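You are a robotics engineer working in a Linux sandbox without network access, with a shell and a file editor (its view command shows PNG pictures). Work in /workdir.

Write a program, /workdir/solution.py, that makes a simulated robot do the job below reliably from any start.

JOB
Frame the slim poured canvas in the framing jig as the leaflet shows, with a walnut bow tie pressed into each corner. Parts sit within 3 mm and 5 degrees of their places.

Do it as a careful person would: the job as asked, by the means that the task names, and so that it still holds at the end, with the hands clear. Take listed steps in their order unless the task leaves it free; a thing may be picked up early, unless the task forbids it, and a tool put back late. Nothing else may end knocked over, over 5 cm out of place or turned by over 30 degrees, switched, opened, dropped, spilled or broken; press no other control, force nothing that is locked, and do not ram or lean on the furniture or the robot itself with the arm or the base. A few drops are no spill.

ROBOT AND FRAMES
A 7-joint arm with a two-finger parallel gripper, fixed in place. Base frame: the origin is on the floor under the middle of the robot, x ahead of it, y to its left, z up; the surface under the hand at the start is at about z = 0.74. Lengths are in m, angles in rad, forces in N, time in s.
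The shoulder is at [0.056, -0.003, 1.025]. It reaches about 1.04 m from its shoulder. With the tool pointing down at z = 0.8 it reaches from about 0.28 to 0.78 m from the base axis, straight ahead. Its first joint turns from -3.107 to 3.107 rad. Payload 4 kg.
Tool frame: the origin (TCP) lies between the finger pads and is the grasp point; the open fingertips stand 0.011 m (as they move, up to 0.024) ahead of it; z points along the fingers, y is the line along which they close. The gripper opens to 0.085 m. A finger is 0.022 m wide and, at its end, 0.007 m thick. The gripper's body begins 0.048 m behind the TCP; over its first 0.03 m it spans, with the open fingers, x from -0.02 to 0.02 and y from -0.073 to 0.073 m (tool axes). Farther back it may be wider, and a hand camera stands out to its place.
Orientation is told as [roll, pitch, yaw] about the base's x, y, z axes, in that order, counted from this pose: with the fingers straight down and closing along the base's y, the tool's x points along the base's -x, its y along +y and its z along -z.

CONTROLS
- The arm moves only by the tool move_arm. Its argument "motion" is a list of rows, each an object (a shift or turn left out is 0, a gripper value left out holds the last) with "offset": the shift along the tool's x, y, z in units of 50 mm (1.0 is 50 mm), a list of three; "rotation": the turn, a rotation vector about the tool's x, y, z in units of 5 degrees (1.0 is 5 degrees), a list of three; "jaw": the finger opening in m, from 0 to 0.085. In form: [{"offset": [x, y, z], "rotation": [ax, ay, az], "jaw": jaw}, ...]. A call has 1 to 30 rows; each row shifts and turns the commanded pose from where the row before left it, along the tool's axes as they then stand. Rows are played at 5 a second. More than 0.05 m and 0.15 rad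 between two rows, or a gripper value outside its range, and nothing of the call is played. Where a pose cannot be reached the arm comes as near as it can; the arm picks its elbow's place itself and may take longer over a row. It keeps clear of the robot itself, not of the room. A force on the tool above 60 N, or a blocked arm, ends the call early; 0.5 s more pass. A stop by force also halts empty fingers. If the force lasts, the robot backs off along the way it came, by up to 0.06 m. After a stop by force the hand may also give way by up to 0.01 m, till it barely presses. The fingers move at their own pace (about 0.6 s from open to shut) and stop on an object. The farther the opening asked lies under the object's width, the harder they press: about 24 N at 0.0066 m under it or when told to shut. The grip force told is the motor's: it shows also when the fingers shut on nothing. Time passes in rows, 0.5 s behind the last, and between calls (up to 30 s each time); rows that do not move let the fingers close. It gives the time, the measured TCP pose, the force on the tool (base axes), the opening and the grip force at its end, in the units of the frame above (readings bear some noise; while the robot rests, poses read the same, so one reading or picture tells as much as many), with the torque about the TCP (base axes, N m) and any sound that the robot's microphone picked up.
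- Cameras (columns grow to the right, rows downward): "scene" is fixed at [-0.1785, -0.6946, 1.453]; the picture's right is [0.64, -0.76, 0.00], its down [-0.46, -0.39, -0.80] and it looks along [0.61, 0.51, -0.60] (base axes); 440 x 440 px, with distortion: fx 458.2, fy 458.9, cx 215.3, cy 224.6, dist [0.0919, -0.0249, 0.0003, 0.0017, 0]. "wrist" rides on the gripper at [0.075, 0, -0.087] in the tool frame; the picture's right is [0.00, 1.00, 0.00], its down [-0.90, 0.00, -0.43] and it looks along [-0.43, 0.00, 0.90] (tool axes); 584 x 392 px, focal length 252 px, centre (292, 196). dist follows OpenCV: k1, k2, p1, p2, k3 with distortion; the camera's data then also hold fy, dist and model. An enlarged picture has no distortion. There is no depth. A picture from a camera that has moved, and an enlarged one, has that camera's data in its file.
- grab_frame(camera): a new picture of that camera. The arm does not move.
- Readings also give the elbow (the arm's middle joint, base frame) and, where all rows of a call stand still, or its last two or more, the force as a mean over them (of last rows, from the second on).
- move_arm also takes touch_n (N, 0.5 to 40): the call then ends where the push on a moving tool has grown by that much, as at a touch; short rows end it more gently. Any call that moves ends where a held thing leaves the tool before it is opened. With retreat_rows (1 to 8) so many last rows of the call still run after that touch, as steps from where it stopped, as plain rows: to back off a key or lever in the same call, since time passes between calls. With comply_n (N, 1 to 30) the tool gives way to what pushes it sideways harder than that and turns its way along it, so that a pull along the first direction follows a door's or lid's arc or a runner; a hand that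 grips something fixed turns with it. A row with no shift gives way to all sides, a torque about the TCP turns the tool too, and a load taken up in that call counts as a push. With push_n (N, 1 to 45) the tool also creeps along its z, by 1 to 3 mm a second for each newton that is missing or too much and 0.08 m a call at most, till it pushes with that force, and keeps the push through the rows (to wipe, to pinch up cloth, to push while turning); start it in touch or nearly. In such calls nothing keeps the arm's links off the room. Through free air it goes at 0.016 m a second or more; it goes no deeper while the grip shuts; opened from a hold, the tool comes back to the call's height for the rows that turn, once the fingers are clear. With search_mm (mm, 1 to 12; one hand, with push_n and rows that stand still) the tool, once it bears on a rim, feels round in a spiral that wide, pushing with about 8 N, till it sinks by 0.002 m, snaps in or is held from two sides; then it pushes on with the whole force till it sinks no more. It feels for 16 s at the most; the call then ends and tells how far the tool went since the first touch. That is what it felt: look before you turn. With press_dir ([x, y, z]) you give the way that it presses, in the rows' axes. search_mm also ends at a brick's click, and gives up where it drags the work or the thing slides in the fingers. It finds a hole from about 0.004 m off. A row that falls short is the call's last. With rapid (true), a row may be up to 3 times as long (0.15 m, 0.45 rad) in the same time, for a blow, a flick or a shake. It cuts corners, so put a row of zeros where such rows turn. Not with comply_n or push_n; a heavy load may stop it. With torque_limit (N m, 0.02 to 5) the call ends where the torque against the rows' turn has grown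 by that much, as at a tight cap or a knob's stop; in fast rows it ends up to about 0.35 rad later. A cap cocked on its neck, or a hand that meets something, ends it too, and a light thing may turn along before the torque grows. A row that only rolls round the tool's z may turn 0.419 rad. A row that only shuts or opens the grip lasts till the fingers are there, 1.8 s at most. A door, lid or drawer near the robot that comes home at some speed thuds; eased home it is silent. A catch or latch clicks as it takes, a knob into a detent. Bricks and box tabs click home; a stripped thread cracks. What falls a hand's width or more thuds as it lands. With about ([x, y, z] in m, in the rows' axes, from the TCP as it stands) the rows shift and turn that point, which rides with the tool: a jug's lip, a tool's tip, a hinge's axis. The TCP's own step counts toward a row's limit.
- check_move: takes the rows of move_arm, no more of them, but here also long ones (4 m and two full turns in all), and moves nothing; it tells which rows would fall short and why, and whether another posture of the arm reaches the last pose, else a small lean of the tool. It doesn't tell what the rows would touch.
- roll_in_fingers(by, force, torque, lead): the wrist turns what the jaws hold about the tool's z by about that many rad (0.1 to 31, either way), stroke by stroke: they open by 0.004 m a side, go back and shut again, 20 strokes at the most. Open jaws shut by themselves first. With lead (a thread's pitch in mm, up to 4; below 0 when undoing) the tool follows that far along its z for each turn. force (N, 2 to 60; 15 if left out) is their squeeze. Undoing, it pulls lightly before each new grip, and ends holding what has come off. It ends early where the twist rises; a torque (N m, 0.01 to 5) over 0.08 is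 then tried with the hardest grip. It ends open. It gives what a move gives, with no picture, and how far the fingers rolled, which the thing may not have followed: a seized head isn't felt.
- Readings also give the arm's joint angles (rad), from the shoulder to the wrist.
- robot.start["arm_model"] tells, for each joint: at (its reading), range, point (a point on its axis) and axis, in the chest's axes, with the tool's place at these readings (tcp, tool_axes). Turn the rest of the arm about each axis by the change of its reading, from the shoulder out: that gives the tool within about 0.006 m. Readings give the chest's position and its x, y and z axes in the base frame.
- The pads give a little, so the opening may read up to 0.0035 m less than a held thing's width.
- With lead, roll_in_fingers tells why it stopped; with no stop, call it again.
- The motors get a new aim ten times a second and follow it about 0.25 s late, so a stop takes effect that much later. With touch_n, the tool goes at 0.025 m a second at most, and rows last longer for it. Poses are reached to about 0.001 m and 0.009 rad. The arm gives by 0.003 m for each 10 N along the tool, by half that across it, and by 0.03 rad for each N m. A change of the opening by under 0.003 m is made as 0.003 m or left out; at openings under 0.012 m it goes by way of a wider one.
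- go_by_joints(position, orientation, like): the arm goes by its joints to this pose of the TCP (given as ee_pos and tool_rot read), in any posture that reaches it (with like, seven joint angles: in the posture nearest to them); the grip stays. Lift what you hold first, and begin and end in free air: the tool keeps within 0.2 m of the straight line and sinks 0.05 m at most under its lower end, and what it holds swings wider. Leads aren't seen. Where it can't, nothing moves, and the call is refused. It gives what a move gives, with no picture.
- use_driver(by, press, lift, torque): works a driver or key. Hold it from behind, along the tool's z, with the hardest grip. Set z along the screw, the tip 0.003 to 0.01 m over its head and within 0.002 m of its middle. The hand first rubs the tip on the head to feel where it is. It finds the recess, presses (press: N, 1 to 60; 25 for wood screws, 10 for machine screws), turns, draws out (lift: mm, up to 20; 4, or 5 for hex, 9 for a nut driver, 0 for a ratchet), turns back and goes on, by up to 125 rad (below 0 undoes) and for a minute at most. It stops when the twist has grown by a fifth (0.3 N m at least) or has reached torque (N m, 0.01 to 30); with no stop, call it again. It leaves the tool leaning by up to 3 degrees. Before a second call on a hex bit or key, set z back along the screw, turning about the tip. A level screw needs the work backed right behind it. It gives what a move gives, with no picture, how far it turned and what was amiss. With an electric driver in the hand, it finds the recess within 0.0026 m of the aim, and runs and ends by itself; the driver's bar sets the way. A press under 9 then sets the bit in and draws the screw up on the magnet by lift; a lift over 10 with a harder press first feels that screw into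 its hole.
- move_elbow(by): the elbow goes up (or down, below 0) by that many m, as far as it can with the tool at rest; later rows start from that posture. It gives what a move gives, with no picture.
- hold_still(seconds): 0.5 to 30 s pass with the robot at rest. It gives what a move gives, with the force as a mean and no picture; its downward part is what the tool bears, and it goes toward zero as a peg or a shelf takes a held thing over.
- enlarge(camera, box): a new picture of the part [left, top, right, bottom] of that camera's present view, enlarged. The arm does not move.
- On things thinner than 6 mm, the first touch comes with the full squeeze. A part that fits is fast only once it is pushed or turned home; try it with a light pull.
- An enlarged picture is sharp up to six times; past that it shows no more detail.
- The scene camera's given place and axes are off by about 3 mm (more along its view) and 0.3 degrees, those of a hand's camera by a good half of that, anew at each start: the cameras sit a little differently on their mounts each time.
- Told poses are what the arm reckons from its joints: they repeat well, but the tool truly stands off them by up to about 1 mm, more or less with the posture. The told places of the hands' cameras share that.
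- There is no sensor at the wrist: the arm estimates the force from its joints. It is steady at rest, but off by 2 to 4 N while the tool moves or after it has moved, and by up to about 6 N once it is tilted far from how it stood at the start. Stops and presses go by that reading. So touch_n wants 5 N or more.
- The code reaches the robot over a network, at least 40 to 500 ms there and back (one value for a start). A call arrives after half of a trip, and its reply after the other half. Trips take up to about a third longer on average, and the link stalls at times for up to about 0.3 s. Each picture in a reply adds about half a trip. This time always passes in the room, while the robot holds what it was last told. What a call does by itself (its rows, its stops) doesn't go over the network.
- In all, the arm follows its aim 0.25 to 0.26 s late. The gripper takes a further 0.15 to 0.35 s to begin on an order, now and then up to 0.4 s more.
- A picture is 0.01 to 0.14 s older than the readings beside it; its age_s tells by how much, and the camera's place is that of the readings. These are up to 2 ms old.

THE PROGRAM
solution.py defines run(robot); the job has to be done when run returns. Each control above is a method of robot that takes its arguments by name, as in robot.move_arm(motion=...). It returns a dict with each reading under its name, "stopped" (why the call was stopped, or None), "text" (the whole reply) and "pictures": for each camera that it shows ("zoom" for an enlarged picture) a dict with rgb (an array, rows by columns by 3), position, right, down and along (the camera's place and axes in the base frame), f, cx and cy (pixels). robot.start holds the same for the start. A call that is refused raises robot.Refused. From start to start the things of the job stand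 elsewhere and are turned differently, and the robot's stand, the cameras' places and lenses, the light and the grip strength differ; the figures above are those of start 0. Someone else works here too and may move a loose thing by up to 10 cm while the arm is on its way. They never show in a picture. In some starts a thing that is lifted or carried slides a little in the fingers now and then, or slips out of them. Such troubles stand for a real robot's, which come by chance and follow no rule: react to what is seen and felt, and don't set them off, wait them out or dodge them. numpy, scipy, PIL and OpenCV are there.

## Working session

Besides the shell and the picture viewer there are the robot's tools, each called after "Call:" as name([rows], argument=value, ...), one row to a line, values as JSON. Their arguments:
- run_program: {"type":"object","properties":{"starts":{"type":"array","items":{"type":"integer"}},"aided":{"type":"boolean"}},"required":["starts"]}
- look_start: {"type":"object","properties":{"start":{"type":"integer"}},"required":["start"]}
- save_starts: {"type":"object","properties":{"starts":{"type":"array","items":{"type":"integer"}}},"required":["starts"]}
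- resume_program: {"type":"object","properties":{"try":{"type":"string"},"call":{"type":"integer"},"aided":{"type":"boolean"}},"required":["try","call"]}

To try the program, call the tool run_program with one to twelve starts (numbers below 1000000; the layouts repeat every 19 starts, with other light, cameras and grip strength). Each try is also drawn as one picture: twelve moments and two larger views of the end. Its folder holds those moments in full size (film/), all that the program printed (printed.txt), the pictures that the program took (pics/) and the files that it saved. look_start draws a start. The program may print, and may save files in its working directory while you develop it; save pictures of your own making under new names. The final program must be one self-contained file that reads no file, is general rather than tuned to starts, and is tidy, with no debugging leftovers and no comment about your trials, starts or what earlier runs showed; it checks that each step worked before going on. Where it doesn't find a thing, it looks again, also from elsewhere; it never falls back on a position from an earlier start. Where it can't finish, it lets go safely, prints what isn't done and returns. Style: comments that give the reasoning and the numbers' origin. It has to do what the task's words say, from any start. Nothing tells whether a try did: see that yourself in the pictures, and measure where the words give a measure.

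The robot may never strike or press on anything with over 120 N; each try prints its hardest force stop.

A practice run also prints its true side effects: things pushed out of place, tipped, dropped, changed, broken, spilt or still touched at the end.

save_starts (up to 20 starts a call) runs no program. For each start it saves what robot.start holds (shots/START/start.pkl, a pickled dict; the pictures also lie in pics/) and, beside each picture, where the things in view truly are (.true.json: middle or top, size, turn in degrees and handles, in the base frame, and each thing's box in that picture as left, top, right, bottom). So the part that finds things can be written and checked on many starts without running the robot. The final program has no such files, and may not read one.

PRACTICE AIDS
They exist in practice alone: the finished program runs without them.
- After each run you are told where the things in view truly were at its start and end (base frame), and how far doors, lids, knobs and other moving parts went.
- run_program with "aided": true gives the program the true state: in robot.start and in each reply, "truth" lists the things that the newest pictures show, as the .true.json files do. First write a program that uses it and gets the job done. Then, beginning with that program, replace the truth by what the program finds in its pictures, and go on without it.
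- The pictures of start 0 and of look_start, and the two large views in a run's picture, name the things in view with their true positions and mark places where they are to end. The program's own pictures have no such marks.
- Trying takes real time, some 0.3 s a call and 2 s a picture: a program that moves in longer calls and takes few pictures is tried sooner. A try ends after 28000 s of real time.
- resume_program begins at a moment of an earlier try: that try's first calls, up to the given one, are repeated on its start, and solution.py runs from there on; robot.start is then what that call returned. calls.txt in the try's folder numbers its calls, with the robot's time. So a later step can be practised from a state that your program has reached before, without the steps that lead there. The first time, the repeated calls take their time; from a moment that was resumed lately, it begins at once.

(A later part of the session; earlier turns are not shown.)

```bash
cd /workdir && cat src/2_vision.py
```

```text
# ---------------------------------------------------------------------------------------
# Pictures
# ---------------------------------------------------------------------------------------

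def paint_over(canvas, points, value=1):
    """Fill the convex hull of these (column, row) points."""
    hull = cv2.convexHull(np.round(np.clip(points, -3e4, 3e4) * 8).astype(np.int32))
    cv2.fillConvexPoly(canvas, hull, value, shift=3)


def grown(mask, cells):
    size = 2 * int(round(cells)) + 1
    return cv2.dilate(mask, cv2.getStructuringElement(cv2.MORPH_ELLIPSE, (size, size)))


def told_pose(shot):
    pose = rigid(shot["position"])
    axes = np.column_stack([shot["right"], shot["down"], shot["along"]])
    pose[:3, :3] = Rotation.from_matrix(axes).as_matrix()
    return pose


@dataclass
class Camera:
    mount: np.ndarray   # its told pose in the tool frame
    error: np.ndarray   # its true pose in its told frame
    grey: np.ndarray    # the bare table's colour, which stands for light and colour cast


class Picture:
    def __init__(self, shot, camera, opening):
        self.rgb = shot["rgb"].astype(np.float32)
        self.size = np.array(self.rgb.shape[1::-1])
        self.focal = shot["f"]
        self.centre = np.array([shot["cx"], shot["cy"]]) - 0.5
        self.told, self.camera = told_pose(shot), camera
        self.tool = self.told @ inv(camera.mount)
        hand = np.zeros(self.rgb.shape[:2], np.uint8)
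        for lump in finger_lumps(opening) + [PALM]:
            paint_over(hand, self.pixels(place(self.tool, lump)))
        # The links are drawn roughly: keep 0.012 rad (1.5 mm at the fingers) away from them.
        self.clear = 1 - grown(hand, 0.012 * self.focal)
        self.known_colours = None

    @property
    def pose(self):
        return self.told @ self.camera.error

    def project(self, seen):
        """Pixels of points in the camera's frame."""
        return self.centre + self.focal * seen[..., :2] / np.maximum(seen[..., 2:], 1e-4)

    def pixels(self, points):
        return self.project(place(inv(self.pose), points))

    def shows(self, pixels, border=0):
        inside = ((pixels >= border) & (pixels <= self.size - 1 - border)).all(-1)
        column, row = np.clip(pixels, 0, self.size - 1).astype(int).T
        return inside & (self.clear[row, column] > 0)

    def colour(self, name):
        """Where the picture has this material. The limits are on log ratios against the
        table: pine reads red 0.2 and yellow 0.35, walnut 0.28 and 0.17 and is dark."""
        if self.known_colours is None:
            logs = np.log((cv2.GaussianBlur(self.rgb, (0, 0), 0.7) + 4) / (self.camera.grey + 4))
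            red, yellow = logs[..., 0] - logs[..., 1], logs[..., 1] - logs[..., 2]
            light = logs.mean(2)
            table = (abs(red) < 0.09) & (abs(yellow) < 0.12) & (abs(light + 0.1) < 0.45)
            pine = (red > 0.09) & (red < 0.45) & (yellow > 0.18) & (yellow > red)
            self.known_colours = {
                "other": ~table, "pine": pine, "paint": (red > 0.03) & ~table & ~pine,
                "walnut": ((red > 0.11) & (red < 0.55) & (yellow > -0.03) & (yellow < red)
                           & (light < -0.2)),
                "red": (red > 0.6) & (yellow > -0.2) & (light > -0.4),
                "blue": (red < -0.2) & (yellow < -0.15)}
        return self.known_colours[name]

    def warp(self, image, origin, step_u, step_v, size):
        """The image as it falls on the plane origin + column * step_u + row * step_v."""
        to_camera = inv(self.pose)
        plane = np.column_stack([to_camera[:3, :3] @ step_u, to_camera[:3, :3] @ step_v,
                                 place(to_camera, origin)])
        lens = np.array([[self.focal, 0, self.centre[0]], [0, self.focal, self.centre[1]],
                         [0, 0, 1]])
        out = cv2.warpPerspective(image.astype(np.float32), lens @ plane, size,
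                                  flags=cv2.INTER_LINEAR | cv2.WARP_INVERSE_MAP)
        depth = (plane[2, 0] * np.arange(size[0]) + plane[2, 2]
                 + plane[2, 1] * np.arange(size[1])[:, None])
        return out * (depth > 0)

    def outline(self, things):
        mask = np.zeros_like(self.clear)
        for thing in things:
            for lump in thing.lumps():
                seen = place(inv(self.pose), lump)
                if seen[:, 2].max() > 0.02:
                    seen[:, 2] = np.maximum(seen[:, 2], 0.02)
                    paint_over(mask, self.project(seen))
        return mask


class Plan:
    """A grid over the table: columns along x, rows along y."""

    def __init__(self, low, high, cell):
        self.low, self.cell = np.array(low, float), cell
        self.size = tuple(int(n) for n in np.ceil((np.array(high) - low) / cell))

    def empty(self, dtype=np.float32):
        return np.zeros(self.size[::-1], dtype)

    def cells(self, points):
        return (np.asarray(points)[..., :2] - self.low) / self.cell

    def point(self, column, row):
        return self.low + self.cell * np.array([column, row])

    def read(self, grid, points):
        index = np.clip(np.rint(self.cells(points)).astype(int), 0, np.array(self.size) - 1)
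        return grid[index[..., 1], index[..., 0]]

    def warp(self, picture, image, z):
        return picture.warp(image, np.r_[self.low, z], (self.cell, 0, 0), (0, self.cell, 0),
                            self.size)

    def mosaic(self, pictures, colour, low, high, known=()):
        """The share of the pictures that show this colour both at the low and at the high
        level, known things aside: so a thing between these levels leaves just its footprint."""
        votes, voters = self.empty(), self.empty()
        for picture in pictures:
            mask = picture.colour(colour) * picture.clear * (1 - picture.outline(known))
            votes += self.warp(picture, mask, low) * self.warp(picture, mask, high)
            voters += (self.warp(picture, picture.clear, low)
                       * self.warp(picture, picture.clear, high))
        return votes / np.maximum(voters, 1)


# ---------------------------------------------------------------------------------------
# Fitting a shape's edges to pictures
# ---------------------------------------------------------------------------------------

def hidden(points, eye, things):
    """Which points have one of the things between them and the eye."""
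    covered = np.zeros(len(points), bool)
    for thing in things:
        start = place(inv(thing.pose), points)
        ray = place(inv(thing.pose), eye) - start
        for faces in thing.shape.faces:
            # A skin of 0.05 mm keeps a lump from hiding its own edges.
            outside, rate = start @ faces[:, :3].T + faces[:, 3] + 0.05 * MM, ray @ faces[:, :3].T
            crossing = -outside / np.where(rate == 0, 1e-12, rate)
            enter = np.where(rate < 0, crossing, 0).max(1)
            covered |= np.maximum(enter, 0) < np.where(rate >= 0, crossing, 1).min(1)
    return covered


def edge_samples(picture, thing, others):
    """Points along the visible edges: in the thing's frame, as pixels, the direction of
    their edge in the picture, and whether no other edge runs within 3 pixels."""
    edges = thing.shape.edges
    ends = picture.pixels(place(thing.pose, edges))
    lengths = norm(ends[:, 1] - ends[:, 0], axis=1)
    counts = np.minimum(lengths / 4, 150).astype(int)
    edge = np.repeat(np.arange(len(edges)), counts)
    share = np.concatenate([np.arange(1, n + 1) / (n + 1) for n in counts])
    points = edges[edge, 0] + share[:, None] * (edges[edge, 1] - edges[edge, 0])
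    world = place(thing.pose, points)
    pixels = picture.pixels(world)
    keep = picture.shows(pixels, border=5)
    keep[keep] = ~hidden(world[keep], picture.pose[:3, 3], [thing, *others])
    edge, points, pixels = edge[keep], points[keep], pixels[keep]
    along = (ends[edge, 1] - ends[edge, 0]) / lengths[edge, None]
    i, j = cKDTree(pixels).query_pairs(4.5, output_type="ndarray").T
    gap = pixels[i] - pixels[j]
    gap = abs(gap[:, 0] * along[i, 1] - gap[:, 1] * along[i, 0])
    crowded = (edge[i] != edge[j]) & (gap > 0.6) & (gap < 3)
    alone = np.ones(len(points), bool)
    alone[i[crowded]] = alone[j[crowded]] = False
    return points, pixels, along, alone


def edge_offsets(picture, pixels, along, reach):
    """How far the likeliest edge within reach lies across each sample (NaN: there is none)."""
    across = along[:, ::-1] * (1, -1)
    steps = np.arange(-reach - 4, reach + 4.1, 0.5)
    grid = (pixels[:, None, None] + steps[:, None, None] * across[:, None, None]
            + np.arange(-3, 4)[:, None] * along[:, None, None]).astype(np.float32)
    grid = grid.reshape(len(pixels), -1, 2)
    strips = cv2.remap(picture.rgb, grid, None, cv2.INTER_LINEAR, borderMode=cv2.BORDER_REPLICATE)
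    profiles = strips.reshape(len(pixels), len(steps), -1, 3).mean(2)
    slope = 2 * norm(ndimage.gaussian_filter1d(profiles, 1.5, axis=1, order=1), axis=2)
    # The flat parts of the profiles tell how steep the grain alone is.
    least = max(2.0, 3 * np.percentile(slope, 25))
    before, here, after = slope[:, :-2], slope[:, 1:-1], slope[:, 2:]
    steps = steps[1:-1]
    peak = (here > before) & (here >= after) & (here > least) & (abs(steps) <= reach)
    merit = peak * np.minimum(here, 6 * least) * np.exp(-(steps / reach) ** 2)
    best = np.arange(len(pixels)), merit.argmax(1)
    bend = np.minimum(before[best] - 2 * here[best] + after[best], -1e-6)
    offsets = steps[best[1]] + 0.25 * (before[best] - after[best]) / bend
    return np.where(peak[best], offsets, np.nan), across


def edge_equations(picture, thing, others, reach):
    """Offsets (pixels), their weights, and how they change with a small shift and turn of the
    thing (in its own axes) and of the camera."""
    points, pixels, along, alone = edge_samples(picture, thing, others)
    if len(points) == 0:
        return np.zeros(0), np.zeros(0), np.zeros((0, 12))
    offsets, across = edge_offsets(picture, pixels, along, reach)
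    to_camera = inv(picture.pose) @ thing.pose
    seen = place(to_camera, points)
    pull = np.c_[across, -(across * seen[:, :2]).sum(1) / seen[:, 2]] * picture.focal / seen[:, 2:]
    own = pull @ to_camera[:3, :3]
    change = np.c_[own, np.cross(points, own), -pull, -np.cross(seen, pull)]
    return offsets, np.where(alone, 1.0, 0.1), change


@dataclass
class Fit:
    pose: np.ndarray
    support: float   # the share of the visible edges that the pictures bear out
    seen: int        # the number of samples on visible edges


def spread(x=0.0, y=0.0, z=0.0, roll=0.0, pitch=0.0, yaw=0.0):
    """How far a pose may be off along and about the base's axes, in mm and degrees."""
    return np.maximum(np.r_[np.array([x, y, z]) * MM, np.array([roll, pitch, yaw]) * DEG], 1e-6)


def fit_edges(thing, pictures, doubt, others=(), reach=6, axes=np.eye(4), camera_doubt=None):
    """Move the thing until its edges lie on those in the pictures.

    doubt is the spread of its pose along and about these axes; reach is how many pixels
    its edges may be off. With camera_doubt the camera's mounting error is fitted too.
    """
    camera = pictures[0].camera
    thing = Thing(thing.kind, thing.pose.copy())
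    first, first_error = thing.pose.copy(), camera.error.copy()
    turn = np.kron(np.eye(2), axes[:3, :3].T @ first[:3, :3])
    prior = np.zeros((12, 12))
    prior[:6, :6] = turn.T @ np.diag(doubt ** -2.0) @ turn
    prior[6:, 6:] = np.diag((spread() if camera_doubt is None else camera_doubt) ** -2.0)
    for within in [r for r in (24, 16, 11, 8, 6, 4, 3) if r <= reach] + [3, 2, 2]:
        offsets, weights, change = (np.concatenate(part) for part in zip(
            *(edge_equations(picture, thing, others, within) for picture in pictures)))
        found = ~np.isnan(offsets)
        if found.sum() < 12:
            return Fit(first, 0.0, len(offsets))
        gone = np.r_[difference(first, thing.pose), difference(first_error, camera.error)]
        step = np.zeros(12)
        for _ in range(6):
            left = offsets[found] - change[found] @ step
            weighted = change[found].T * weights[found] / (1 + (4 * left / within) ** 2)
            step = np.linalg.solve(weighted @ change[found] + prior,
                                   weighted @ offsets[found] - prior @ gone)
        thing.pose = thing.pose @ rigid(step[:3], step[3:6])
        if camera_doubt is not None:
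            camera.error = camera.error @ rigid(step[6:9], step[9:])
    # Where two edges run side by side, only one of them may show.
    borne_out = abs(offsets[found] - change[found] @ step) < np.where(weights[found] < 1, 2.4, 1.2)
    return Fit(thing.pose, weights[found][borne_out].sum() / weights.sum(), len(offsets))


def locate(thing, picture, doubt, others=(), axes=np.eye(4)):
    """Like fit_edges, where the edges may be too far off to be told from their neighbours:
    poses all over the doubt are tried first, for the one whose edges lie on steep slopes."""
    points, pixels, along, _ = edge_samples(picture, thing, others)
    if len(points) < 12:
        return Fit(thing.pose, 0.0, len(points))
    some = slice(None, None, len(points) // 200 + 1)
    arms, across = points[some] @ thing.pose[:3, :3].T, along[some, ::-1] * (1, -1)

    def projected(steps):
        turns = Rotation.from_rotvec(steps[:, 3:] @ axes[:3, :3].T).as_matrix()
        shifts = thing.pose[:3, 3] + steps[:, :3] @ axes[:3, :3].T
        return picture.pixels(arms @ turns.transpose(0, 2, 1) + shifts[:, None])

    # A grid out to twice the doubt, with steps that move the edges by a few pixels.
    spans = np.sqrt((((projected(np.diag(2 * doubt)) - pixels[some]) * across).sum(2) ** 2).mean(1))
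    stride = 2.0
    while np.prod(2 * (spans // stride) + 1) > 8000:
        stride *= 1.2
    grid = np.array(list(itertools.product(
        *(np.arange(-n, n + 1) * 2 / max(n, 1) for n in spans // stride))))
    there = projected(grid * doubt)
    column, row = np.clip(np.rint(there), 0, picture.size - 1).astype(int).transpose(2, 0, 1)
    slope_x, slope_y = (
        ndimage.gaussian_filter(picture.rgb, (stride / 2, stride / 2, 0), order)[row, column]
        for order in ((0, 1, 0), (1, 0, 0)))
    steep = np.sqrt(norm(slope_x * across[:, :1] + slope_y * across[:, 1:], axis=2))
    shown = picture.shows(there.reshape(-1, 2), border=3).reshape(steep.shape)
    merit = (steep * shown).sum(1) / (shown.sum(1) + 0.3 * len(arms))
    best = grid[(merit * np.exp(-0.01 * (grid ** 2).sum(1))).argmax()] * doubt
    pose = rigid(turn=axes[:3, :3] @ best[3:]) @ thing.pose
    pose[:3, 3] = thing.pose[:3, 3] + axes[:3, :3] @ best[:3]
    return fit_edges(Thing(thing.kind, pose), [picture], doubt, others, 2 * stride, axes)


# ---------------------------------------------------------------------------------------
# Finding things
# ---------------------------------------------------------------------------------------

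COLOUR = {LONG: "pine", SHORT: "pine", TIE: "walnut", CANVAS: "paint", JIG: "blue"}
WORKSPACE = (0.1, -0.9), (1.05, 0.8)


def match_outline(plan, belief, thing, yaws, count=1):
    """The best places for the thing's footprint in a map of its colour, as (score, pose).
    The thing stands at the origin and is tried at each yaw. Full inside and empty around
    scores 1."""
    radius = norm(thing.shape.corners, axis=1).max()
    border = max(2.5 * MM, 0.05 * radius)
    half = int((radius + border) / plan.cell) + 2
    best, best_yaw = plan.empty() - 1, plan.empty()
    for yaw in yaws:
        stencil = np.zeros((2 * half + 1,) * 2, np.uint8)
        # Of the jig only the plate and the stops are blue.
        for lump in Thing(thing.kind, level(yaw=yaw) @ thing.pose).lumps()[thing.kind == JIG:]:
            paint_over(stencil, lump[:, :2] / plan.cell + half)
        rim = grown(stencil, border / plan.cell) - stencil
        score = cv2.filter2D(belief, -1, stencil / stencil.sum() - 0.7 * rim / rim.sum(),
                             borderType=cv2.BORDER_CONSTANT)
        best_yaw[score > best] = yaw
        best = np.maximum(best, score)
    found = []
    for _ in range(count):
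        row, column = np.unravel_index(best.argmax(), best.shape)
        pose = level(*plan.point(column, row), 0, best_yaw[row, column]) @ thing.pose
        found.append((float(best[row, column]), pose))
        # No second thing has its middle inside this one.
        taken = np.zeros(best.shape, np.uint8)
        paint_over(taken, plan.cells(place(pose, thing.shape.corners)))
        best[grown(taken, 4 * MM / plan.cell) > 0] = -1
    return found


def find_jig(pictures):
    plan, z = Plan(*WORKSPACE, 2 * MM), TABLE_Z + BOARD_HEIGHT * MM
    belief = plan.mosaic(pictures, COLOUR[JIG], z + 2 * MM, z + 5 * MM)
    # Its x is taken toward the robot's left, which is the left in the leaflet's drawings.
    (score, pose), = match_outline(plan, belief, Thing(JIG, level(z=z)), np.arange(0, 180, 2) * DEG)
    fit = fit_edges(Thing(JIG, pose), pictures, spread(9, 9, yaw=5), reach=4)
    return Thing(JIG, fit.pose) if score > 0.4 and fit.support > 0.4 else None


def find_leaflet(pictures):
    """Sweep a leaning plane over the table, for the place where the two large drawings in the
    leaflet's lower row fall on it alike in all pictures. In blue light they are dark all over."""
    cell, span, size = 5 * MM, 0.8, (320, 27)
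    stencil = np.ones((size[1], 70), np.float32)
    for drawing in LEAFLET_DRAWINGS:
        paint_over(stencil, np.array(drawing) * MM / cell + (42, 0), 0)
    blues = [cv2.GaussianBlur(np.minimum(picture.rgb[..., 2] / picture.camera.grey[2], 0.9),
                              (0, 0), 1.5) * picture.clear for picture in pictures]
    best = (0.6, None)
    for yaw, x in itertools.product(np.arange(-32, 33, 4) * DEG, np.arange(0.5, 1.0, 0.008)):
        foot = level(x, 0, TABLE_Z, yaw)
        plane = (place(foot, (0, -span, 0)),
                 *(np.array(on_leaflet([(cell, 0), (0, cell)])) @ foot[:3, :3].T), size)
        blue = sum(picture.warp(image, *plane) for picture, image in zip(pictures, blues))
        views = sum(picture.warp(picture.clear, *plane) for picture in pictures)
        mean = ((blue + 0.07) / (views + 0.1)).astype(np.float32)
        scores = cv2.matchTemplate(mean, stencil, cv2.TM_CCOEFF_NORMED)[0]
        if scores.max() > best[0]:
            best = scores.max(), foot @ level(y=(scores.argmax() + 42) * cell - span)
    if best[1] is None:
        return None
    fit = fit_edges(Thing(LEAFLET, best[1]), pictures, spread(10, 10, yaw=4), reach=8)
    return Thing(LEAFLET, fit.pose) if fit.support > 0.3 else None


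def red_end_first(canvas, pictures):
    """The canvas's pose, turned about if need be so that its x points to the red end."""
    patch = np.mgrid[45:76:3, -20:21:4, CANVAS_HEIGHT:CANVAS_HEIGHT + 1].reshape(3, -1).T * MM
    poses, votes = [canvas.pose, canvas.pose @ level(yaw=np.pi)], [0, 0]
    for picture, i in itertools.product(pictures, (0, 1)):
        pixels = picture.pixels(place(poses[i], patch))
        column, row = pixels[picture.shows(pixels)].astype(int).T
        votes[i] += picture.colour("red")[row, column].sum()
    return poses[int(np.argmax(votes))]


def find_parts(pictures, wanted, known):
    """Parts that lie on the table, in pictures from high up; wanted tells how many of each kind."""
    parts = []
    # Real parts score at least 0.6, 0.8, 0.77 and 0.33; other wood and paint stay below these.
    for kind, least in ((CANVAS, 0.42), (LONG, 0.62), (SHORT, 0.68), (TIE, 0.25)):
        if not wanted[kind]:
            continue
        plan = Plan(*WORKSPACE, (1 if kind == TIE else 2) * MM)
        top = TABLE_Z + SHAPES[kind].corners[:, 2].max()
        belief = plan.mosaic(pictures, COLOUR[kind], TABLE_Z + 2 * MM, top - 2 * MM, known + parts)
        yaws = np.arange(0, 180, 15) if kind == TIE else np.arange(0, 360, 4)
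        rated = []
        for score, pose in match_outline(plan, belief, Thing(kind, level(z=TABLE_Z)),
                                         yaws * DEG, count=wanted[kind] + 3):
            if score > least:
                fit = fit_edges(Thing(kind, pose), pictures, spread(5, 5, yaw=10), known + parts,
                                reach=3 if kind == TIE else 4)
                if fit.support > 0.5:
                    rated.append((score + fit.support, Thing(kind, fit.pose)))
        parts += [thing for _, thing in sorted(rated, key=lambda r: -r[0])[:wanted[kind]]]
    for part in parts:
        if part.kind == CANVAS:
            part.pose = red_end_first(part, pictures)
    return parts


def guess_places(kind, pictures, known, plan):
    """Where a part that has fallen may lie, in any stance, as (score, part), the best first."""
    # The frame hides nothing that lies on it, but pine that is seen against it counts half.
    apart = [thing for thing in known if thing.kind not in (JIG, LONG, SHORT)]
    masks = [apart, [thing for thing in known if thing.kind != JIG]][:1 + (COLOUR[kind] == "pine")]
    yaws = np.arange(0, 180, 15) if kind == TIE else np.arange(0, 360, 4)
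    guesses = []
    for foot in (0, BOARD_HEIGHT, BOARD_HEIGHT + LEDGE_HEIGHT, BOARD_HEIGHT + BAR_HEIGHT):
        z = TABLE_Z + foot * MM
        belief = sum(plan.mosaic(pictures, COLOUR[kind], z + 3 * MM, z + 11 * MM, mask)
                     for mask in masks) / len(masks)
        for stance in stances(kind):
            guesses += [(score, Thing(kind, pose)) for score, pose
                        in match_outline(plan, belief, stance.standing(z), yaws * DEG, count=3)]
    return sorted(guesses, key=lambda guess: -guess[0])


def identify(rough, pictures, known):
    """The part that lies about here, in close pictures from several sides, or None."""
    kind = rough.kind
    radius = norm(rough.corners - rough.middle, axis=1).max() + 30 * MM
    plan = Plan(rough.middle[:2] - radius, rough.middle[:2] + radius, radius / 80)
    guesses = guess_places(kind, pictures, known, plan)
    fits = []
    for score, guess in guesses[:12 if kind == TIE else 5]:
        if score > max(0.2, guesses[0][0] - 0.3):
            for yaw in (0, np.pi / 2 if kind == TIE else np.pi):
                start = rested(guess.turned((0, 0, yaw)), known)
                fits.append(fit_edges(start, pictures, spread(4, 4, 4, 8, 8, 8), known, reach=11))
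    # A fit that has run on to a known part is no new one.
    fits = [fit for fit in fits if fit.support > 0.5 and all(
        norm(Thing(kind, fit.pose).middle - thing.middle) > 10 * MM
        for thing in known if thing.kind == kind)]
    if not fits:
        return None
    part = Thing(kind, max(fits, key=lambda fit: fit.support).pose)
    # What lies flat on something has a height that is known better than it is seen.
    flat = rested(part, known)
    if part.misfit(flat.pose) < 2 * MM:
        part.pose = fit_edges(flat, pictures, spread(1, 1, yaw=1), known, reach=4).pose
    if kind == CANVAS:
        part.pose = red_end_first(part, pictures)
    return part


def find_clutter(pictures, known):
    """Points in other people's things: the room that stands out from the table in all pictures,
    from the table up. So wide things come out too high, and flat paint splashes drop out."""
    plan = Plan(*WORKSPACE, 3 * MM)
    standing, points = True, []
    for z in TABLE_Z + np.arange(0, 81, 10) * MM:
        standing &= plan.mosaic(pictures, "other", z, z, known) > 0.8
        rows, columns = np.nonzero(ndimage.binary_opening(standing, np.ones((3, 3))))
        if z > TABLE_Z + 15 * MM:
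            points += [(*plan.point(column, row), z) for row, column in zip(rows, columns)]
    return np.array(points).reshape(-1, 3)
```

```bash
cd /workdir && cat src/3_arm.py src/4_room.py
```

```text
# ---------------------------------------------------------------------------------------
# The arm
# ---------------------------------------------------------------------------------------

DOWN = rigid(turn=(0, np.pi, 0))    # the tool at orientation [0, 0, 0]
OPEN, SHUT = 0.085, 0.0
# From the robot's arm model: where its first two axes meet, and the lengths of its links.
SHOULDER = np.array([0.06, 0.0, 1.0247])
UPPER_ARM, FOREARM, WRIST_TO_TCP = 0.4208, 0.3145, 0.3095


class Surprise(Exception):
    """Things are not as believed: the hand has to come clear and look again."""


def wrist_twist(pose):
    """The last joint's angle at this pose with the elbow up, or None if it is out of reach."""
    reach = pose[:3, 3] - WRIST_TO_TCP * pose[:3, 2] - SHOULDER
    distance = norm(reach)
    if not 0.255 < distance < UPPER_ARM + FOREARM - 0.008:
        return None
    elbow_axis = np.array([-reach[1], reach[0], 0]) / norm(reach[:2])
    sag = np.arccos((distance ** 2 + FOREARM ** 2 - UPPER_ARM ** 2) / (2 * distance * FOREARM))
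    forearm = (np.cos(sag) * reach + np.sin(sag) * np.cross(elbow_axis, reach)) / distance
    wrist_axis = np.cross(forearm, pose[:3, 2])
    # The wrist bends by 2.04 rad at most, and spins about when it comes near to straight.
    if not 0.25 < np.arccos(forearm @ pose[:3, 2]) < 2.0 or wrist_axis @ elbow_axis < 0:
        return None
    return np.arctan2(wrist_axis @ pose[:3, 0], wrist_axis @ -pose[:3, 1])


def reachable(pose):
    """The last joint ends at 3.05 rad; 0.2 rad are left for the elbow's own choice."""
    twist = wrist_twist(pose)
    return twist is not None and abs(twist) < 2.85


def to_polar(pose):
    """Radius, azimuth, height, yaw, and the tool's lean in the axes turned by that yaw."""
    x, y = pose[:2, 3] - SHOULDER[:2]
    lean = turn_between((0, 0, -1), pose[:3, 2])
    yaw = yaw_of(rigid(turn=-lean) @ pose @ DOWN)
    return np.r_[np.hypot(x, y), np.arctan2(y, x), pose[2, 3], yaw,
                 place(level(yaw=-yaw), lean)[:2]]


def from_polar(radius, azimuth, z, yaw, lean_x=0.0, lean_y=0.0):
    x, y = SHOULDER[:2] + radius * np.array([np.cos(azimuth), np.sin(azimuth)])
    return level(x, y, z, yaw) @ rigid(turn=(lean_x, lean_y, 0)) @ DOWN


def route(start, goal, twist=None):
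    """Poses a row apart that swing round the shoulder from start to goal, or None.

    The hand turns the way that keeps the last joint off its ends; twist is that joint's
    reading at the start, if the arm stands there.
    """
    first, last = to_polar(start), to_polar(goal)
    if twist is None:
        twist = wrist_twist(start)
    if twist is None or wrist_twist(goal) is None:
        return None
    # For an upright tool the joint's angle is the yaw less the azimuth, but for half a turn.
    turn = wrist_twist(goal) - twist + last[1] - first[1]
    last[3] = first[3] + turn + wrap(last[3] - first[3] - turn)
    change = last - first
    length = norm([change[0], change[1] * max(first[0], last[0]), change[2]])
    count = int(max(length / 0.035, norm(change[3:]) / 0.13)) + 1
    poses = [from_polar(*(first + change * (i + 1) / count)) for i in range(count)]
    return poses if all(wrist_twist(pose) is not None for pose in poses) else None


def route_through(poses, twist=None):
    legs = [route(start, goal, twist if start is poses[0] else None)
            for start, goal in zip(poses, poses[1:])]
    return None if None in legs else sum(legs, [])


class Arm:
    """Turns poses into rows. Rows go on from the commanded pose, so that is kept as aim."""

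    def __init__(self, robot):
        self.robot = robot
        self.jaw = OPEN
        self.load = 0.0     # the width of what the fingers should be holding
        self.read(robot.start)
        self.aim = self.pose

    def read(self, reply):
        turn = Rotation.from_euler("xyz", reply["tool_rot"]).as_rotvec()
        self.pose = rigid(reply["ee_pos"], turn) @ DOWN
        self.opening, self.twist = reply["grip_width"], reply["joint angles"][6]
        self.force = np.array(reply["force"])
        return reply

    def play(self, poses, jaw=None, **options):
        """Go through these poses. Tells why the arm stopped short, if it did."""
        self.jaw = self.jaw if jaw is None else jaw
        for first in range(0, len(poses), 30):
            path = [self.aim] + poses[first:first + 30]
            steps = [difference(a, b) for a, b in zip(path, path[1:])]
            rows = [{"offset": (step[:3] / 0.05).tolist(), "jaw": float(self.jaw),
                     "rotation": (step[3:] / (5 * DEG)).tolist()} for step in steps]
            reply = self.read(self.robot.move_arm(motion=rows, **options))
            self.aim = path[-1]
            if reply["stopped"]:
                # The commanded pose now lies on the way, as far along as the tool got.
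                way = [a @ rigid(share * step[:3], share * step[3:])
                       for a, step in zip(path, steps) for share in np.linspace(0, 1, 100)]
                self.aim = min(way, key=lambda pose: norm(pose[:3, 3] - self.pose[:3, 3]))
                if "now the measured one" in reply["stopped"]:
                    self.aim = self.pose
            # The pads give by 3.5 mm at the most.
            if self.opening < self.load - 3.5 * MM:
                self.load = 0.0
                raise Surprise("a part has slipped from the fingers")
            if reply["stopped"]:
                return reply["stopped"]
        return None

    def way_through(self, *goals):
        poses = route_through([self.aim, *goals], self.twist)
        if poses is None:
            raise Surprise("a pose is out of reach")
        return poses

    def follow(self, poses, jaw=None, **options):
        """Go through free air. The last row stands still, for the arm to settle."""
        why = self.play(poses + poses[-1:], jaw, **options)
        # The joints stick and slip by 0.5 mm; a greater lag means that the aim was lost track of.
        lag = difference(self.aim, self.pose)
        if norm(lag[:3]) > 1.8 * MM or norm(lag[3:]) > 0.02:
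            self.aim = self.pose
        if why:
            raise Surprise(f"the arm stopped: {why}")

    def go(self, *goals, jaw=None):
        self.follow(self.way_through(*goals), jaw)

    def settle(self, goal):
        """Come down to the goal, again and again until the hand stands within 0.3 mm of it."""
        lags = [np.zeros(2)]
        for attempt in range(4):
            aim = level(*-np.mean(lags[attempt > 0:], axis=0)) @ goal
            self.go(lifted(aim, 2 * MM), aim)
            if norm(self.pose[:2, 3] - goal[:2, 3]) < 0.3 * MM:
                return
            lags.append(self.pose[:2, 3] - self.aim[:2, 3])

    def feel(self, *goals, newtons=6):
        """Go slowly through these poses, until something is touched. 6 N is the lightest
        touch that stands out from the error of the force reading."""
        return self.play(self.way_through(*goals), touch_n=newtons)

    def set_jaw(self, jaw):
        self.play([self.aim], jaw)


# ---------------------------------------------------------------------------------------
# Room for the hand, and grips
# ---------------------------------------------------------------------------------------

@functools.lru_cache(maxsize=None)
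def hand_shape(opening_mm):
    return Shape([], [lump / MM for lump in finger_lumps(opening_mm * MM) + [PALM] + WRIST_LUMPS])


class Room:
    """What the hand and its load must keep off: the table, things, and loose points."""
    AMPLE = 25 * MM

    def __init__(self, things, points=np.zeros((0, 3))):
        self.points = np.vstack([surfaces(things), points]) if things else points

    def gap(self, shape, pose, over_table=1.0 * MM):
        """The least distance from the shape to anything, up to AMPLE; below 0 they overlap."""
        corners = place(pose, shape.corners)
        low, high = corners.min(0) - self.AMPLE, corners.max(0) + self.AMPLE
        if corners[:, 2].min() < TABLE_Z + over_table:
            return -self.AMPLE
        near = self.points[self.points[:, 2] > low[2]]
        near = place(inv(pose), near[((near > low) & (near < high)).all(1)])
        gap = self.AMPLE
        for lump, faces in zip(shape.lumps, shape.faces):
            inside = near[((near > lump.min(0) - gap) & (near < lump.max(0) + gap)).all(1)]
            if len(inside):
                gap = min(gap, (inside @ faces[:, :3].T + faces[:, 3]).max(1).min())
        return gap

    def hand_gap(self, tool, *openings):
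        return min(self.gap(hand_shape(round(opening / MM)), tool) for opening in openings)


@dataclass(eq=False)
class Grip:
    tool: np.ndarray    # the tool's pose in the part's frame
    width: float
    cost: float         # 0 for the grip that suits the part best
    fine: bool          # upright and shallow enough to set the part into its place


def grips(kind):
    """The ways to take a part. The hand may pitch about the line on which the fingers close,
    which leaves the pads flat on the part and lets the arm reach farther out."""
    # Rows of (closing direction, width, heights of the fingertips over the part's foot), with
    # the best first. A bar is taken above its ledge, or above the jig's board if it lies
    # against that. The canvas and the ties sink into the frame, so they are taken by their tops.
    sides = {LONG: [(0, BAR_WIDTH, (8, 13.5))], SHORT: [(0, BAR_WIDTH, (8, 13.5))],
             CANVAS: [(0, CANVAS_WIDTH, (13.5, 5))],
             TIE: [(90, TIE_LENGTH, (7.5, 2.5)), (0, TIE_WIDTH, (2.5, 7.5))]}[kind]
    # The camera sees up to 95 mm along the tool's x, so a long bar is best taken off its middle.
    best, farthest = {LONG: (25, 75), SHORT: (0, 22), CANVAS: (0, 60), TIE: (0, 0)}[kind]
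    shifts = sorted({best, *range(-farthest, farthest + 1, 15 if farthest > 30 else 11)})
    # A tie may have fallen on its side or end; pitching the hand through stands it up again.
    pitches = range(-180, 180, 15) if kind == TIE else range(-45, 46, 15)
    middle = TIE_HEIGHT / 2 if kind == TIE else 12
    found = []
    for (direction, width, heights), flip, shift, pitch in itertools.product(
            sides, (0, 180), shifts, pitches):
        lean = wrap(pitch, 90) * DEG
        for rank, height in enumerate(heights):
            # The lower corner of the 22 mm wide fingertip comes down to that height.
            back = (height + 11 * abs(np.sin(lean)) - middle) / np.cos(lean)
            if back > 5 and pitch:
                continue
            tool = (level(z=middle * MM, yaw=(direction + flip) * DEG) @ level(x=-shift * MM)
                    @ rigid(turn=(0, pitch * DEG, 0)) @ DOWN
                    @ level(z=-back * MM - tip_ahead(width * MM)))
            fine = (pitch == 0 and width == sides[0][1] and abs(shift - best) <= 45
                    and (rank == 0 or kind in (LONG, SHORT)))
            cost = abs(shift - best) / 40 + abs(lean) / (20 * DEG) + (height > 7) * (not fine) / 2
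            found.append(Grip(tool, width * MM, cost + rank * fine, fine))
    return found


GRIPS = {kind: grips(kind) for kind in KIT}
HOVER = 50 * MM     # a part that is lifted so far passes 18 mm over the frame and its ties


@dataclass(eq=False)
class Hold:
    """A grip on a part as it lies."""
    part: Thing
    grip: Grip
    skew: float         # the hand's yaw against the part's; the pads then turn the part square
    opening: float      # of the fingers as they come down
    cost: float

    @property
    def tool(self):
        tool = self.part.pose @ self.grip.tool
        tips = rigid(place(tool, (0, 0, tip_ahead(self.grip.width))))
        return tips @ level(yaw=self.skew) @ inv(tips) @ tool


def usable(tool):
    """Within reach, also from straight above, and leaning by no more than 50 degrees."""
    return tool[2, 2] < -np.cos(50 * DEG) and reachable(tool) and reachable(lifted(tool, HOVER))


def holds(part, room, fine, skews=(0,)):
    """The grips on the part for which the hand has reach and room, the best first."""
    found = []
    for grip, skew in itertools.product(GRIPS[part.kind], skews):
        hold = Hold(part, grip, skew, 0.0, grip.cost + abs(skew) / (12 * DEG))
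        tool = hold.tool
        if (fine and not grip.fine) or not usable(tool):
            continue
        if skew and room.gap(part.shape, tool @ inv(grip.tool), over_table=-1) < 0:
            continue
        across = grip.width / np.cos(skew) + 22 * MM * abs(np.tan(skew))
        # 7 mm a side take up any error in the part's place; 3 mm do after a close look.
        for spare in (14 * MM, 6 * MM):
            gap = room.hand_gap(tool, across + spare, grip.width)
            if gap > 1.2 * MM and across + spare < OPEN:
                hold.opening = across + spare
                hold.cost += max(0, 5 - gap / MM) / 2 + (14 - spare / MM) / 8
                found.append(hold)
                break
    return sorted(found, key=lambda hold: hold.cost)
```

```bash
cd /workdir && cat src/5_job.py
```

```text
# ---------------------------------------------------------------------------------------
# The job
# ---------------------------------------------------------------------------------------

# The parts' places in the jig's frame, in the leaflet's order.
PLACES = {
    LONG: [level(0, -CORNER_Y * MM), level(0, CORNER_Y * MM, yaw=np.pi)],
    SHORT: [level(CORNER_X * MM, yaw=np.pi / 2), level(-CORNER_X * MM, yaw=-np.pi / 2)],
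    TIE: [level(i * CORNER_X * MM, j * CORNER_Y * MM, (BAR_HEIGHT - POCKET_DEPTH) * MM,
                -i * j * np.pi / 4) for i, j in itertools.product((1, -1), repeat=2)],
    CANVAS: [level(z=LEDGE_HEIGHT * MM)]}
SURVEY_Z = 1.08     # the fingertips pass 6 cm over the leaflet
RIM = POCKET_DEPTH * MM
UPSIDE_DOWN = rigid((0, 0, TIE_HEIGHT * MM), (np.pi, 0, 0))


def note(*a):
    pass


def misfit(thing, pose):
    """How far the thing's corners are from where they would be at this pose, at the most."""
    return norm(place(thing.pose, thing.shape.corners) - place(pose, thing.shape.corners),
                axis=1).max()


def d6(a, b):
    return difference(a, b) * np.repeat([1e3, 57.3], 3)


@dataclass
class Move:
    hold: Hold
    goal: np.ndarray    # where the part is to go
    number: int = None  # of its place in the jig; None if it goes to a spot on the table


class Job:
    def __init__(self, robot):
        self.robot, self.arm = robot, Arm(robot)
        mount = inv(self.arm.pose) @ told_pose(robot.start["pictures"]["wrist"])
        self.camera = Camera(mount, np.eye(4), None)
        self.jig = self.leaflet = None
        self.loose, self.clutter = [], np.zeros((0, 3))
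        self.fitted = {}    # (kind, number of the place): the part in it
        self.held = None    # a Thing whose pose is in the tool frame
        self.on_table = []  # points where things have been seen to lie
        self.sweeps = 0

    def things(self, but=None):
        everything = [self.jig, self.leaflet, *self.fitted.values(), *self.loose]
        return [thing for thing in everything if thing is not None and thing is not but]

    def room(self, but=None):
        return Room(self.things(but), self.clutter)

    def open_places(self, kind):
        return [i for i in range(KIT[kind]) if (kind, i) not in self.fitted]

    # ----- Looking -----

    def look(self, points=None):
        """A picture; with points, the part of it that shows them, enlarged up to six times."""
        if points is None:
            shot = self.robot.grab_frame(camera="wrist")["pictures"]["wrist"]
            return Picture(shot, self.camera, self.arm.opening)
        whole = self.robot.start["pictures"]["wrist"]
        size = np.array(whole["rgb"].shape[1::-1])
        seen = place(inv(self.arm.pose @ self.camera.mount @ self.camera.error), points)
        pixels = np.clip(whole["f"] * seen[:, :2] / seen[:, 2:] + size / 2, 0, size)
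        box = np.ceil(size * np.clip(((np.ptp(pixels, axis=0) + 16) / size).max(), 1 / 6, 1))
        corner = np.clip(np.round((pixels.min(0) + pixels.max(0) - box) / 2), 0, size - box)
        reply = self.robot.enlarge(camera="wrist", box=[int(n) for n in (*corner, *corner + box)])
        return Picture(reply["pictures"]["zoom"], self.camera, self.arm.opening)

    def look_at(self, thing):
        return self.look(place(thing.pose, thing.shape.corners))

    def sweep(self):
        """Pictures from an arc over the whole reach, the camera looking along the arc. Each
        sweep takes another radius than the last, to see what that one could not."""
        arm = self.arm
        radius = (0.5, 0.56, 0.44)[self.sweeps % 3]
        self.sweeps += 1
        side = 1 if arm.twist > 0 else -1
        # The camera looks back under the hand, so the arc is set off against that way.
        azimuths = (np.arange(-60, 61, 15) + 12 * side) * DEG
        here = to_polar(arm.aim)
        self.travel(from_polar(min(here[0], radius), here[1], SURVEY_Z, here[3]), jaw=OPEN)
        pictures = []
        for azimuth in azimuths[::-1] if here[1] > 0 else azimuths:
            arm.go(from_polar(radius, azimuth, SURVEY_Z, azimuth + np.pi + side * np.pi / 2))
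            if not pictures:
                arm.read(self.robot.move_elbow(by=0.3))
            pictures.append(self.look())
        return pictures

    def round_the_jig(self):
        """Pictures of the jig with the hand turned three ways."""
        x, y = self.jig.pose[:2, 3] - SHOULDER[:2]
        radius, azimuth = np.hypot(x, y), np.arctan2(y, x)
        pictures = []
        for twist in np.array([90, 0, -90]) * DEG * (1 if self.arm.twist > 0 else -1):
            self.travel(from_polar(radius, azimuth, TABLE_Z + 0.18, azimuth + np.pi + twist), OPEN)
            pictures.append(self.look())
        return pictures

    def survey(self):
        pictures = self.sweep()
        self.loose = []
        if self.camera.grey is None:
            # Most of what lies ahead of the fingers is bare table.
            self.camera.grey = np.median(
                [picture.rgb[:220:4, 150:430:4] for picture in pictures], axis=(0, 1, 2))
        self.leaflet = self.leaflet or find_leaflet(pictures)
        if self.jig is None:
            self.jig = find_jig(pictures)
            if self.jig is None:
                raise Surprise("the jig was not found")
            # As the hand turns, the camera's mounting error turns with it, but the jig does not.
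            fit = fit_edges(self.jig, self.round_the_jig(), spread(5, 5, yaw=2), reach=8,
                            camera_doubt=spread(3, 3, 3, 0.3, 0.3, 0.3))
            note("calib", fit.support, difference(np.eye(4), self.camera.error) * 1e3, fit.pose[:2, 3] * 1e3, yaw_of(fit.pose) / DEG)
            self.jig.pose = fit.pose
        wanted = {kind: len(self.open_places(kind)) for kind in KIT}
        self.loose = find_parts(pictures, wanted, self.things())
        self.clutter = find_clutter(pictures, self.things())
        self.on_table += [point[:2] for thing in self.things()
                          for point in place(thing.pose, thing.shape.corners)]
        note("survey", len(self.clutter), *[f"{p.kind[0]}{p.middle[:2].round(3)}" for p in self.loose])

    # ----- Planning -----

    def fitting_moves(self, part, room):
        """The ways to take the part straight to one of its open places, with their costs."""
        for hold, number in itertools.product(holds(part, room, fine=True),
                                              self.open_places(part.kind)):
            for turn in (0, np.pi) if part.kind == TIE else (0,):
                goal = self.jig.pose @ PLACES[part.kind][number] @ level(yaw=turn)
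                tool = goal @ hold.grip.tool
                if usable(tool) and room.hand_gap(lifted(tool, 20 * MM), hold.opening) > 3 * MM:
                    yield hold.cost + abs(wrist_twist(tool)) / 10, Move(hold, goal, number)

    def free_spot(self, held, start, room):
        """A pose on the table to which the hand can bring the held part from start, and from
        which it can be taken to its place. A table is convex, so all between things is table."""
        table = ConvexHull(self.on_table).equations
        here = to_polar(start)
        spots = sorted(
            itertools.product(np.arange(0.34, 0.69, 0.035), here[1] + np.arange(-8, 9) * 0.07,
                              np.arange(-12, 12) * 15 * DEG),
            key=lambda s: np.hypot(s[0] - here[0], (s[1] - here[1]) * s[0]) + 0.04 * abs(s[2]))
        tips = [np.eye(4)]
        if held.kind == TIE:
            # A tie is the same upside down, and it rights itself from a lean of 15 degrees.
            tips = [rigid(turn=held.pose[1, :3] * lean * DEG) for lean in (0, 15, -15)]
            tips += [UPSIDE_DOWN @ tip for tip in tips]
        for tip in tips:
            tool = tip @ inv(held.pose)
            if tool[2, 2] > -np.cos(50 * DEG):
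                continue
            lowest = place(tip, held.shape.corners)[:, 2].min()
            for radius, azimuth, turn in spots:
                x, y = from_polar(radius, azimuth, 0, 0)[:2, 3]
                frame = level(x, y, TABLE_Z - lowest, here[3] + turn - to_polar(tool)[3])
                lying = Thing(held.kind, level(x, y, TABLE_Z, yaw_of(frame @ tip)))
                if ((table @ (x, y, 1)).max() < 0 and usable(frame @ tool)
                        and room.gap(lying.shape, lying.pose, over_table=-1) >= room.AMPLE
                        and room.hand_gap(frame @ tool, self.width(held) + 12 * MM) > 5 * MM
                        and self.way(start, lifted(frame @ tool, HOVER), held, room, self.width(held))
                        and any(cost < 1.2 for cost, _ in self.fitting_moves(lying, room))):
                    return frame @ tip
        return None

    @staticmethod
    def width(held):
        if held.kind == TIE:
            return np.ptp(place(held.pose, held.shape.corners)[:, 1])
        return (CANVAS_WIDTH if held.kind == CANVAS else BAR_WIDTH) * MM

    def plan(self, kind):
        """The next move toward fitting a part of this kind."""
        parts = [part for part in self.loose if part.kind == kind]
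        if not parts:
            raise Surprise(f"a {kind} was not found")
        moves = [move for part in parts for move in self.fitting_moves(part, self.room(but=part))]
        if moves:
            return min(moves, key=lambda move: move[0])[1]
        # A part that lies too far, too near or awkwardly is first laid where it is easy to take.
        # Failing that, one that lies in its way is.
        neighbours = [other for other in self.loose if other not in parts and any(
            Room([part], np.zeros((0, 3))).gap(other.shape, other.pose, -1) < 20 * MM
            for part in parts)]
        for group, skew in itertools.product((parts, neighbours), (0, 15, 30, 45)):
            for part in group:
                room = self.room(but=part)
                for hold in holds(part, room, False, {skew * DEG, -skew * DEG})[:8]:
                    spot = self.free_spot(Thing(part.kind, inv(hold.grip.tool)),
                                          lifted(hold.tool, HOVER), room)
                    if spot is not None:
                        return Move(hold, spot)
        raise Surprise(f"the hand can't get at a {kind}")

    @staticmethod
    def way(start, goal, held, room, *openings, twist=None):
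        """Poses from start to goal by the first of some ever wider detours that has room."""
        def gap(pose):
            load = room.gap(held.shape, pose @ held.pose, -1) if held else room.AMPLE
            return min(load, room.hand_gap(pose, *openings))

        needed = min(12 * MM, gap(start), gap(goal)) - 1 * MM
        for radius, z in ((1, 0), (0.62, 0), (0.5, 0), (0.62, 0.88), (0.42, 0.88), (0.5, SURVEY_Z)):
            stops = []
            for pose in (start, goal):
                polar = to_polar(pose)
                if polar[0] > radius or polar[2] < z:
                    stops.append(from_polar(min(polar[0], radius), polar[1], max(polar[2], z),
                                            *polar[3:6 if held else 4]))
            poses = route_through([start, *stops, goal], twist)
            if poses and all(gap(pose) > needed for pose in poses):
                return poses
        return None

    # ----- Handling -----

    def travel(self, goal, jaw=None):
        arm = self.arm
        poses = self.way(arm.aim, goal, self.held, self.room(), arm.opening,
                         arm.opening if jaw is None else jaw, twist=arm.twist)
        if poses is None:
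            raise Surprise("there is no free way for the hand")
        arm.follow(poses, jaw)

    def carrying(self, pose):
        """The tool's pose when the held part is at this one."""
        return pose @ inv(self.held.pose)

    def held_off(self, pose):
        """Where the held part is, in the axes of this pose."""
        return difference(pose, self.arm.pose @ self.held.pose)

    def refit(self, part):
        fit = locate(part, self.look_at(part), spread(3, 3, yaw=8 if part.kind == TIE else 2),
                     self.things(but=part))
        note("look", part.kind, fit.support, fit.seen, d6(part.pose, fit.pose)[[0, 1, 5]])
        if fit.support < 0.55:
            raise Surprise(f"the {part.kind} is not where it was")
        moved, part.pose = misfit(part, fit.pose), fit.pose
        return moved

    def pick(self, hold):
        """Take the part; False if a closer look shows that the grip has to be planned again."""
        arm, part, grip = self.arm, hold.part, hold.grip
        self.travel(lifted(hold.tool, HOVER), jaw=OPEN)
        if self.refit(part) > 4 * MM or not usable(hold.tool):
            return False
        arm.go(lifted(hold.tool, HOVER - 10 * MM), jaw=hold.opening)
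        if arm.feel(lifted(hold.tool, 25 * MM), hold.tool) and arm.pose[2, 3] > hold.tool[2, 3] + 2 * MM:
            raise Surprise("the fingers met something")
        self.refit(part)
        arm.set_jaw(SHUT)
        note("grip", arm.opening * 1e3, d6(hold.tool, arm.pose))
        if not -4 * MM < arm.opening - grip.width < 1.5 * MM:
            raise Surprise(f"the fingers missed the {part.kind}")
        # The pads centre and square the part; along them it stays where it lay.
        off = difference(arm.pose, hold.tool) * (1, 0, 1, 0, 1, 0)
        self.held = Thing(part.kind, rigid(off[:3], off[3:]) @ inv(grip.tool))
        self.loose.remove(part)
        arm.go(lifted(arm.aim, HOVER))
        return True

    def measure_held(self, picture):
        """Fit the part in the fingers. Its height there is taken as known from the pick, since
        one picture hardly tells it; if it has slid down, the first touch will."""
        held = Thing(self.held.kind, picture.tool @ self.held.pose)
        doubt = spread(3, 0.7, 0.05, 0.3, 4, 0.7) if held.kind == TIE else spread(6, 0.7, 0.05, 0.3, 2, 0.7)
        fit = locate(held, picture, doubt, axes=picture.tool)
        note("held", fit.support, fit.seen, d6(held.pose, fit.pose))
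        if fit.support < 0.45:
            raise Surprise(f"the {held.kind} has shifted in the fingers")
        self.held.pose = inv(picture.tool) @ fit.pose
        return Thing(held.kind, fit.pose)

    def let_go(self):
        self.arm.set_jaw(min(self.arm.opening + 12 * MM, OPEN))
        self.held = None

    def set_down(self, spot):
        arm, kind = self.arm, self.held.kind
        self.travel(self.carrying(lifted(spot, HOVER)))
        why = arm.feel(self.carrying(lifted(spot, -4 * MM)))
        note("down", str(why)[:20], self.held_off(spot)[:3] * 1e3)
        self.let_go()
        arm.go(lifted(arm.aim, HOVER))
        self.loose.append(Thing(kind, level(*spot[:2, 3], TABLE_Z, yaw_of(spot))))

    def lay(self, goal):
        """Lay a bar or the canvas into the jig."""
        arm, kind = self.arm, self.held.kind
        self.travel(self.carrying(lifted(goal, 38 * MM)))
        picture = self.look()
        held = self.measure_held(picture)
        # The jig is measured in the same picture, which cancels the arm's and camera's errors.
        jig = fit_edges(self.jig, [picture], spread(1.5, 1.5, yaw=0.3),
                        self.things(but=self.jig) + [held], reach=4)
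        target = jig.pose @ inv(self.jig.pose) @ goal
        # A short bar keeps clear of the long bars' mitres by coming down 2 mm outside its place,
        # and follows the slope of the stops inward.
        way = [(2, 24), (2, 9), (0.8, 5), (0.3, 2)] if kind == SHORT else [(0, 24)]
        way = [self.carrying(target @ level(y=-y * MM, z=z * MM)) for y, z in way + [(way[-1][0], -5)]]
        for attempt in range(3):
            arm.settle(way[0])
            why = arm.feel(*way[1:], newtons=7)
            note("laid", str(why)[:20], d6(target, arm.pose @ self.held.pose), arm.force)
            if self.held_off(target)[2] < 2 * MM:
                break
            arm.go(lifted(arm.aim, 24 * MM - self.held_off(target)[2]))
        else:
            raise Surprise(f"the {kind} does not go into its place")
        self.let_go()
        arm.go(lifted(arm.aim, 30 * MM), lifted(arm.aim, HOVER))
        arm.set_jaw(OPEN)
        part = Thing(kind, target)
        fit = locate(part, self.look(), spread(2, 2, 0.3, 0.5, 1, 1), self.things())
        note("check", fit.support, fit.seen, d6(target, fit.pose))
        if fit.support < 0.55 or misfit(part, fit.pose) > 4 * MM:
            raise Surprise(f"the {kind} does not lie in its place")
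        return part

    def find_pocket(self, goal):
        """The middle between the two bars' half pockets, seen together with the held tie."""
        arm = self.arm
        picture = self.look(np.vstack([place(arm.pose @ self.held.pose, self.held.shape.corners),
                                       place(goal, raised(rectangle(0.014, 0.008), RIM))]))
        held = self.measure_held(picture)
        halves = [locate(Thing(POCKET, goal @ level(yaw=yaw)), picture, spread(1.2, 1.2), [held])
                  for yaw in (0, np.pi)]
        note(" halves", *[x for h in halves for x in (h.support, d6(goal, h.pose)[:2])])
        if min(half.support for half in halves) < 0.5:
            raise Surprise("a pocket can't be seen")
        return goal @ rigid(np.mean([difference(goal, half.pose)[:3] for half in halves], axis=0))

    def insert(self, goal):
        """Set a tie into its pocket as deep as the fingers allow, and press it home."""
        arm = self.arm
        self.travel(self.carrying(lifted(goal, RIM + 22 * MM)))
        target = self.find_pocket(goal)
        # The chamfer catches 0.6 mm. The picture is least sure along the camera's view, so a tie
        # that lands on the rim is tried again, step by step, to either side that way.
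        ahead = -np.r_[arm.aim[:2, 0], 0]
        tried = 0
        for attempt in range(12):
            shift = (0.3, 0.9, -0.3, 1.5, -0.9, 0.6, 0, 2.1, -1.5)[tried % 9]
            above = level(*ahead * shift * MM) @ lifted(target, RIM + 2 * MM)
            arm.settle(self.carrying(above))
            before = self.held_off(target)
            why = arm.feel(lifted(arm.aim, -4 * MM), lifted(arm.aim, -8.5 * MM), newtons=12)
            off = self.held_off(target)
            sign = np.sign(ahead @ target[:3, 1])
            note("  peck", shift, before[:2] * 1e3 * sign, off[:2] * 1e3 * sign, (off[2] - RIM) * 1e3, arm.force, str(why)[:20])
            if off[2] < RIM - 3.5 * MM:
                break
            tried += 1
            if off[2] - RIM > 0.8 * MM:
                # It hangs lower than was thought, so it was seen farther along the line of sight.
                sight = self.held.pose[:3, 3] - (self.camera.mount @ self.camera.error)[:3, 3]
                self.held.pose = rigid(sight / sight[2] * (off[2] - RIM)) @ self.held.pose
                tried = 0
            arm.go(lifted(arm.aim, RIM + 4 * MM - place(inv(target), (arm.aim @ self.held.pose)[:3, 3])[2]))
        else:
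            raise Surprise("a bow tie does not go into its pocket")
        yaw = to_polar(arm.aim)[3]
        self.let_go()
        arm.go(lifted(arm.aim, 15 * MM))
        arm.set_jaw(SHUT)
        top = level(*target[:3, 3], yaw) @ level(z=TIE_HEIGHT * MM + tip_ahead(SHUT)) @ DOWN
        arm.go(lifted(top, 10 * MM))
        for newtons in (25, 45):
            why = arm.feel(lifted(top, -newtons / 2 * MM), newtons=min(newtons, 40))
            note("  press", newtons, str(why)[:20], (arm.pose[2, 3] - top[2, 3]) * 1e3, arm.force)
            if arm.pose[2, 3] < top[2, 3] + 1.2 * MM:
                break
        arm.go(lifted(top, 15 * MM), lifted(top, 30 * MM))
        arm.set_jaw(OPEN)
        part = Thing(TIE, target)
        fit = locate(part, self.look_at(part), spread(1, 1, 0.1, yaw=1), self.things())
        note("check", fit.support, fit.seen, d6(target, fit.pose))
        return part

    def make(self, move):
        kind = move.hold.part.kind
        note("MOVE", kind, move.number, move.hold.part.middle[:2] * 1e3, "->", move.goal[:2, 3] * 1e3, "skew", move.hold.skew / DEG, "lean", np.arccos(-move.hold.tool[2, 2]) / DEG, "cost", move.hold.cost)
        if not self.pick(move.hold):
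            return
        if move.number is None:
            self.set_down(move.goal)
        else:
            part = self.insert(move.goal) if kind == TIE else self.lay(move.goal)
            self.fitted[kind, move.number] = part

    def clear_hand(self):
        """Set down what is still held, and rise clear of everything."""
        arm = self.arm
        arm.play([arm.aim] * 3)
        if self.held and arm.opening > self.width(self.held) - 5 * MM:
            arm.go(lifted(arm.aim, max(0, TABLE_Z + 0.09 - arm.aim[2, 3])))
            spot = self.free_spot(self.held, arm.aim, self.room())
            if spot is not None:
                return self.set_down(spot)
        self.let_go()
        arm.go(lifted(arm.aim, max(0, TABLE_Z + 0.09 - arm.aim[2, 3])))

    def run(self):
        troubles, sure = 0, False
        for kind in PLACES:
            while self.open_places(kind) and troubles < 5:
                try:
                    if not sure:
                        self.survey()
                        sure = True
                    self.make(self.plan(kind))
                except Surprise as surprise:
                    note("SURPRISE", surprise)
                    troubles, sure = troubles + 1, False
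                    self.clear_hand()
        self.travel(from_polar(0.45, *to_polar(self.arm.aim)[1:2], 1.0, to_polar(self.arm.aim)[3]))
        print("fitted", len(self.fitted), "troubles", troubles)


def run(robot):
    Job(robot).run()
```

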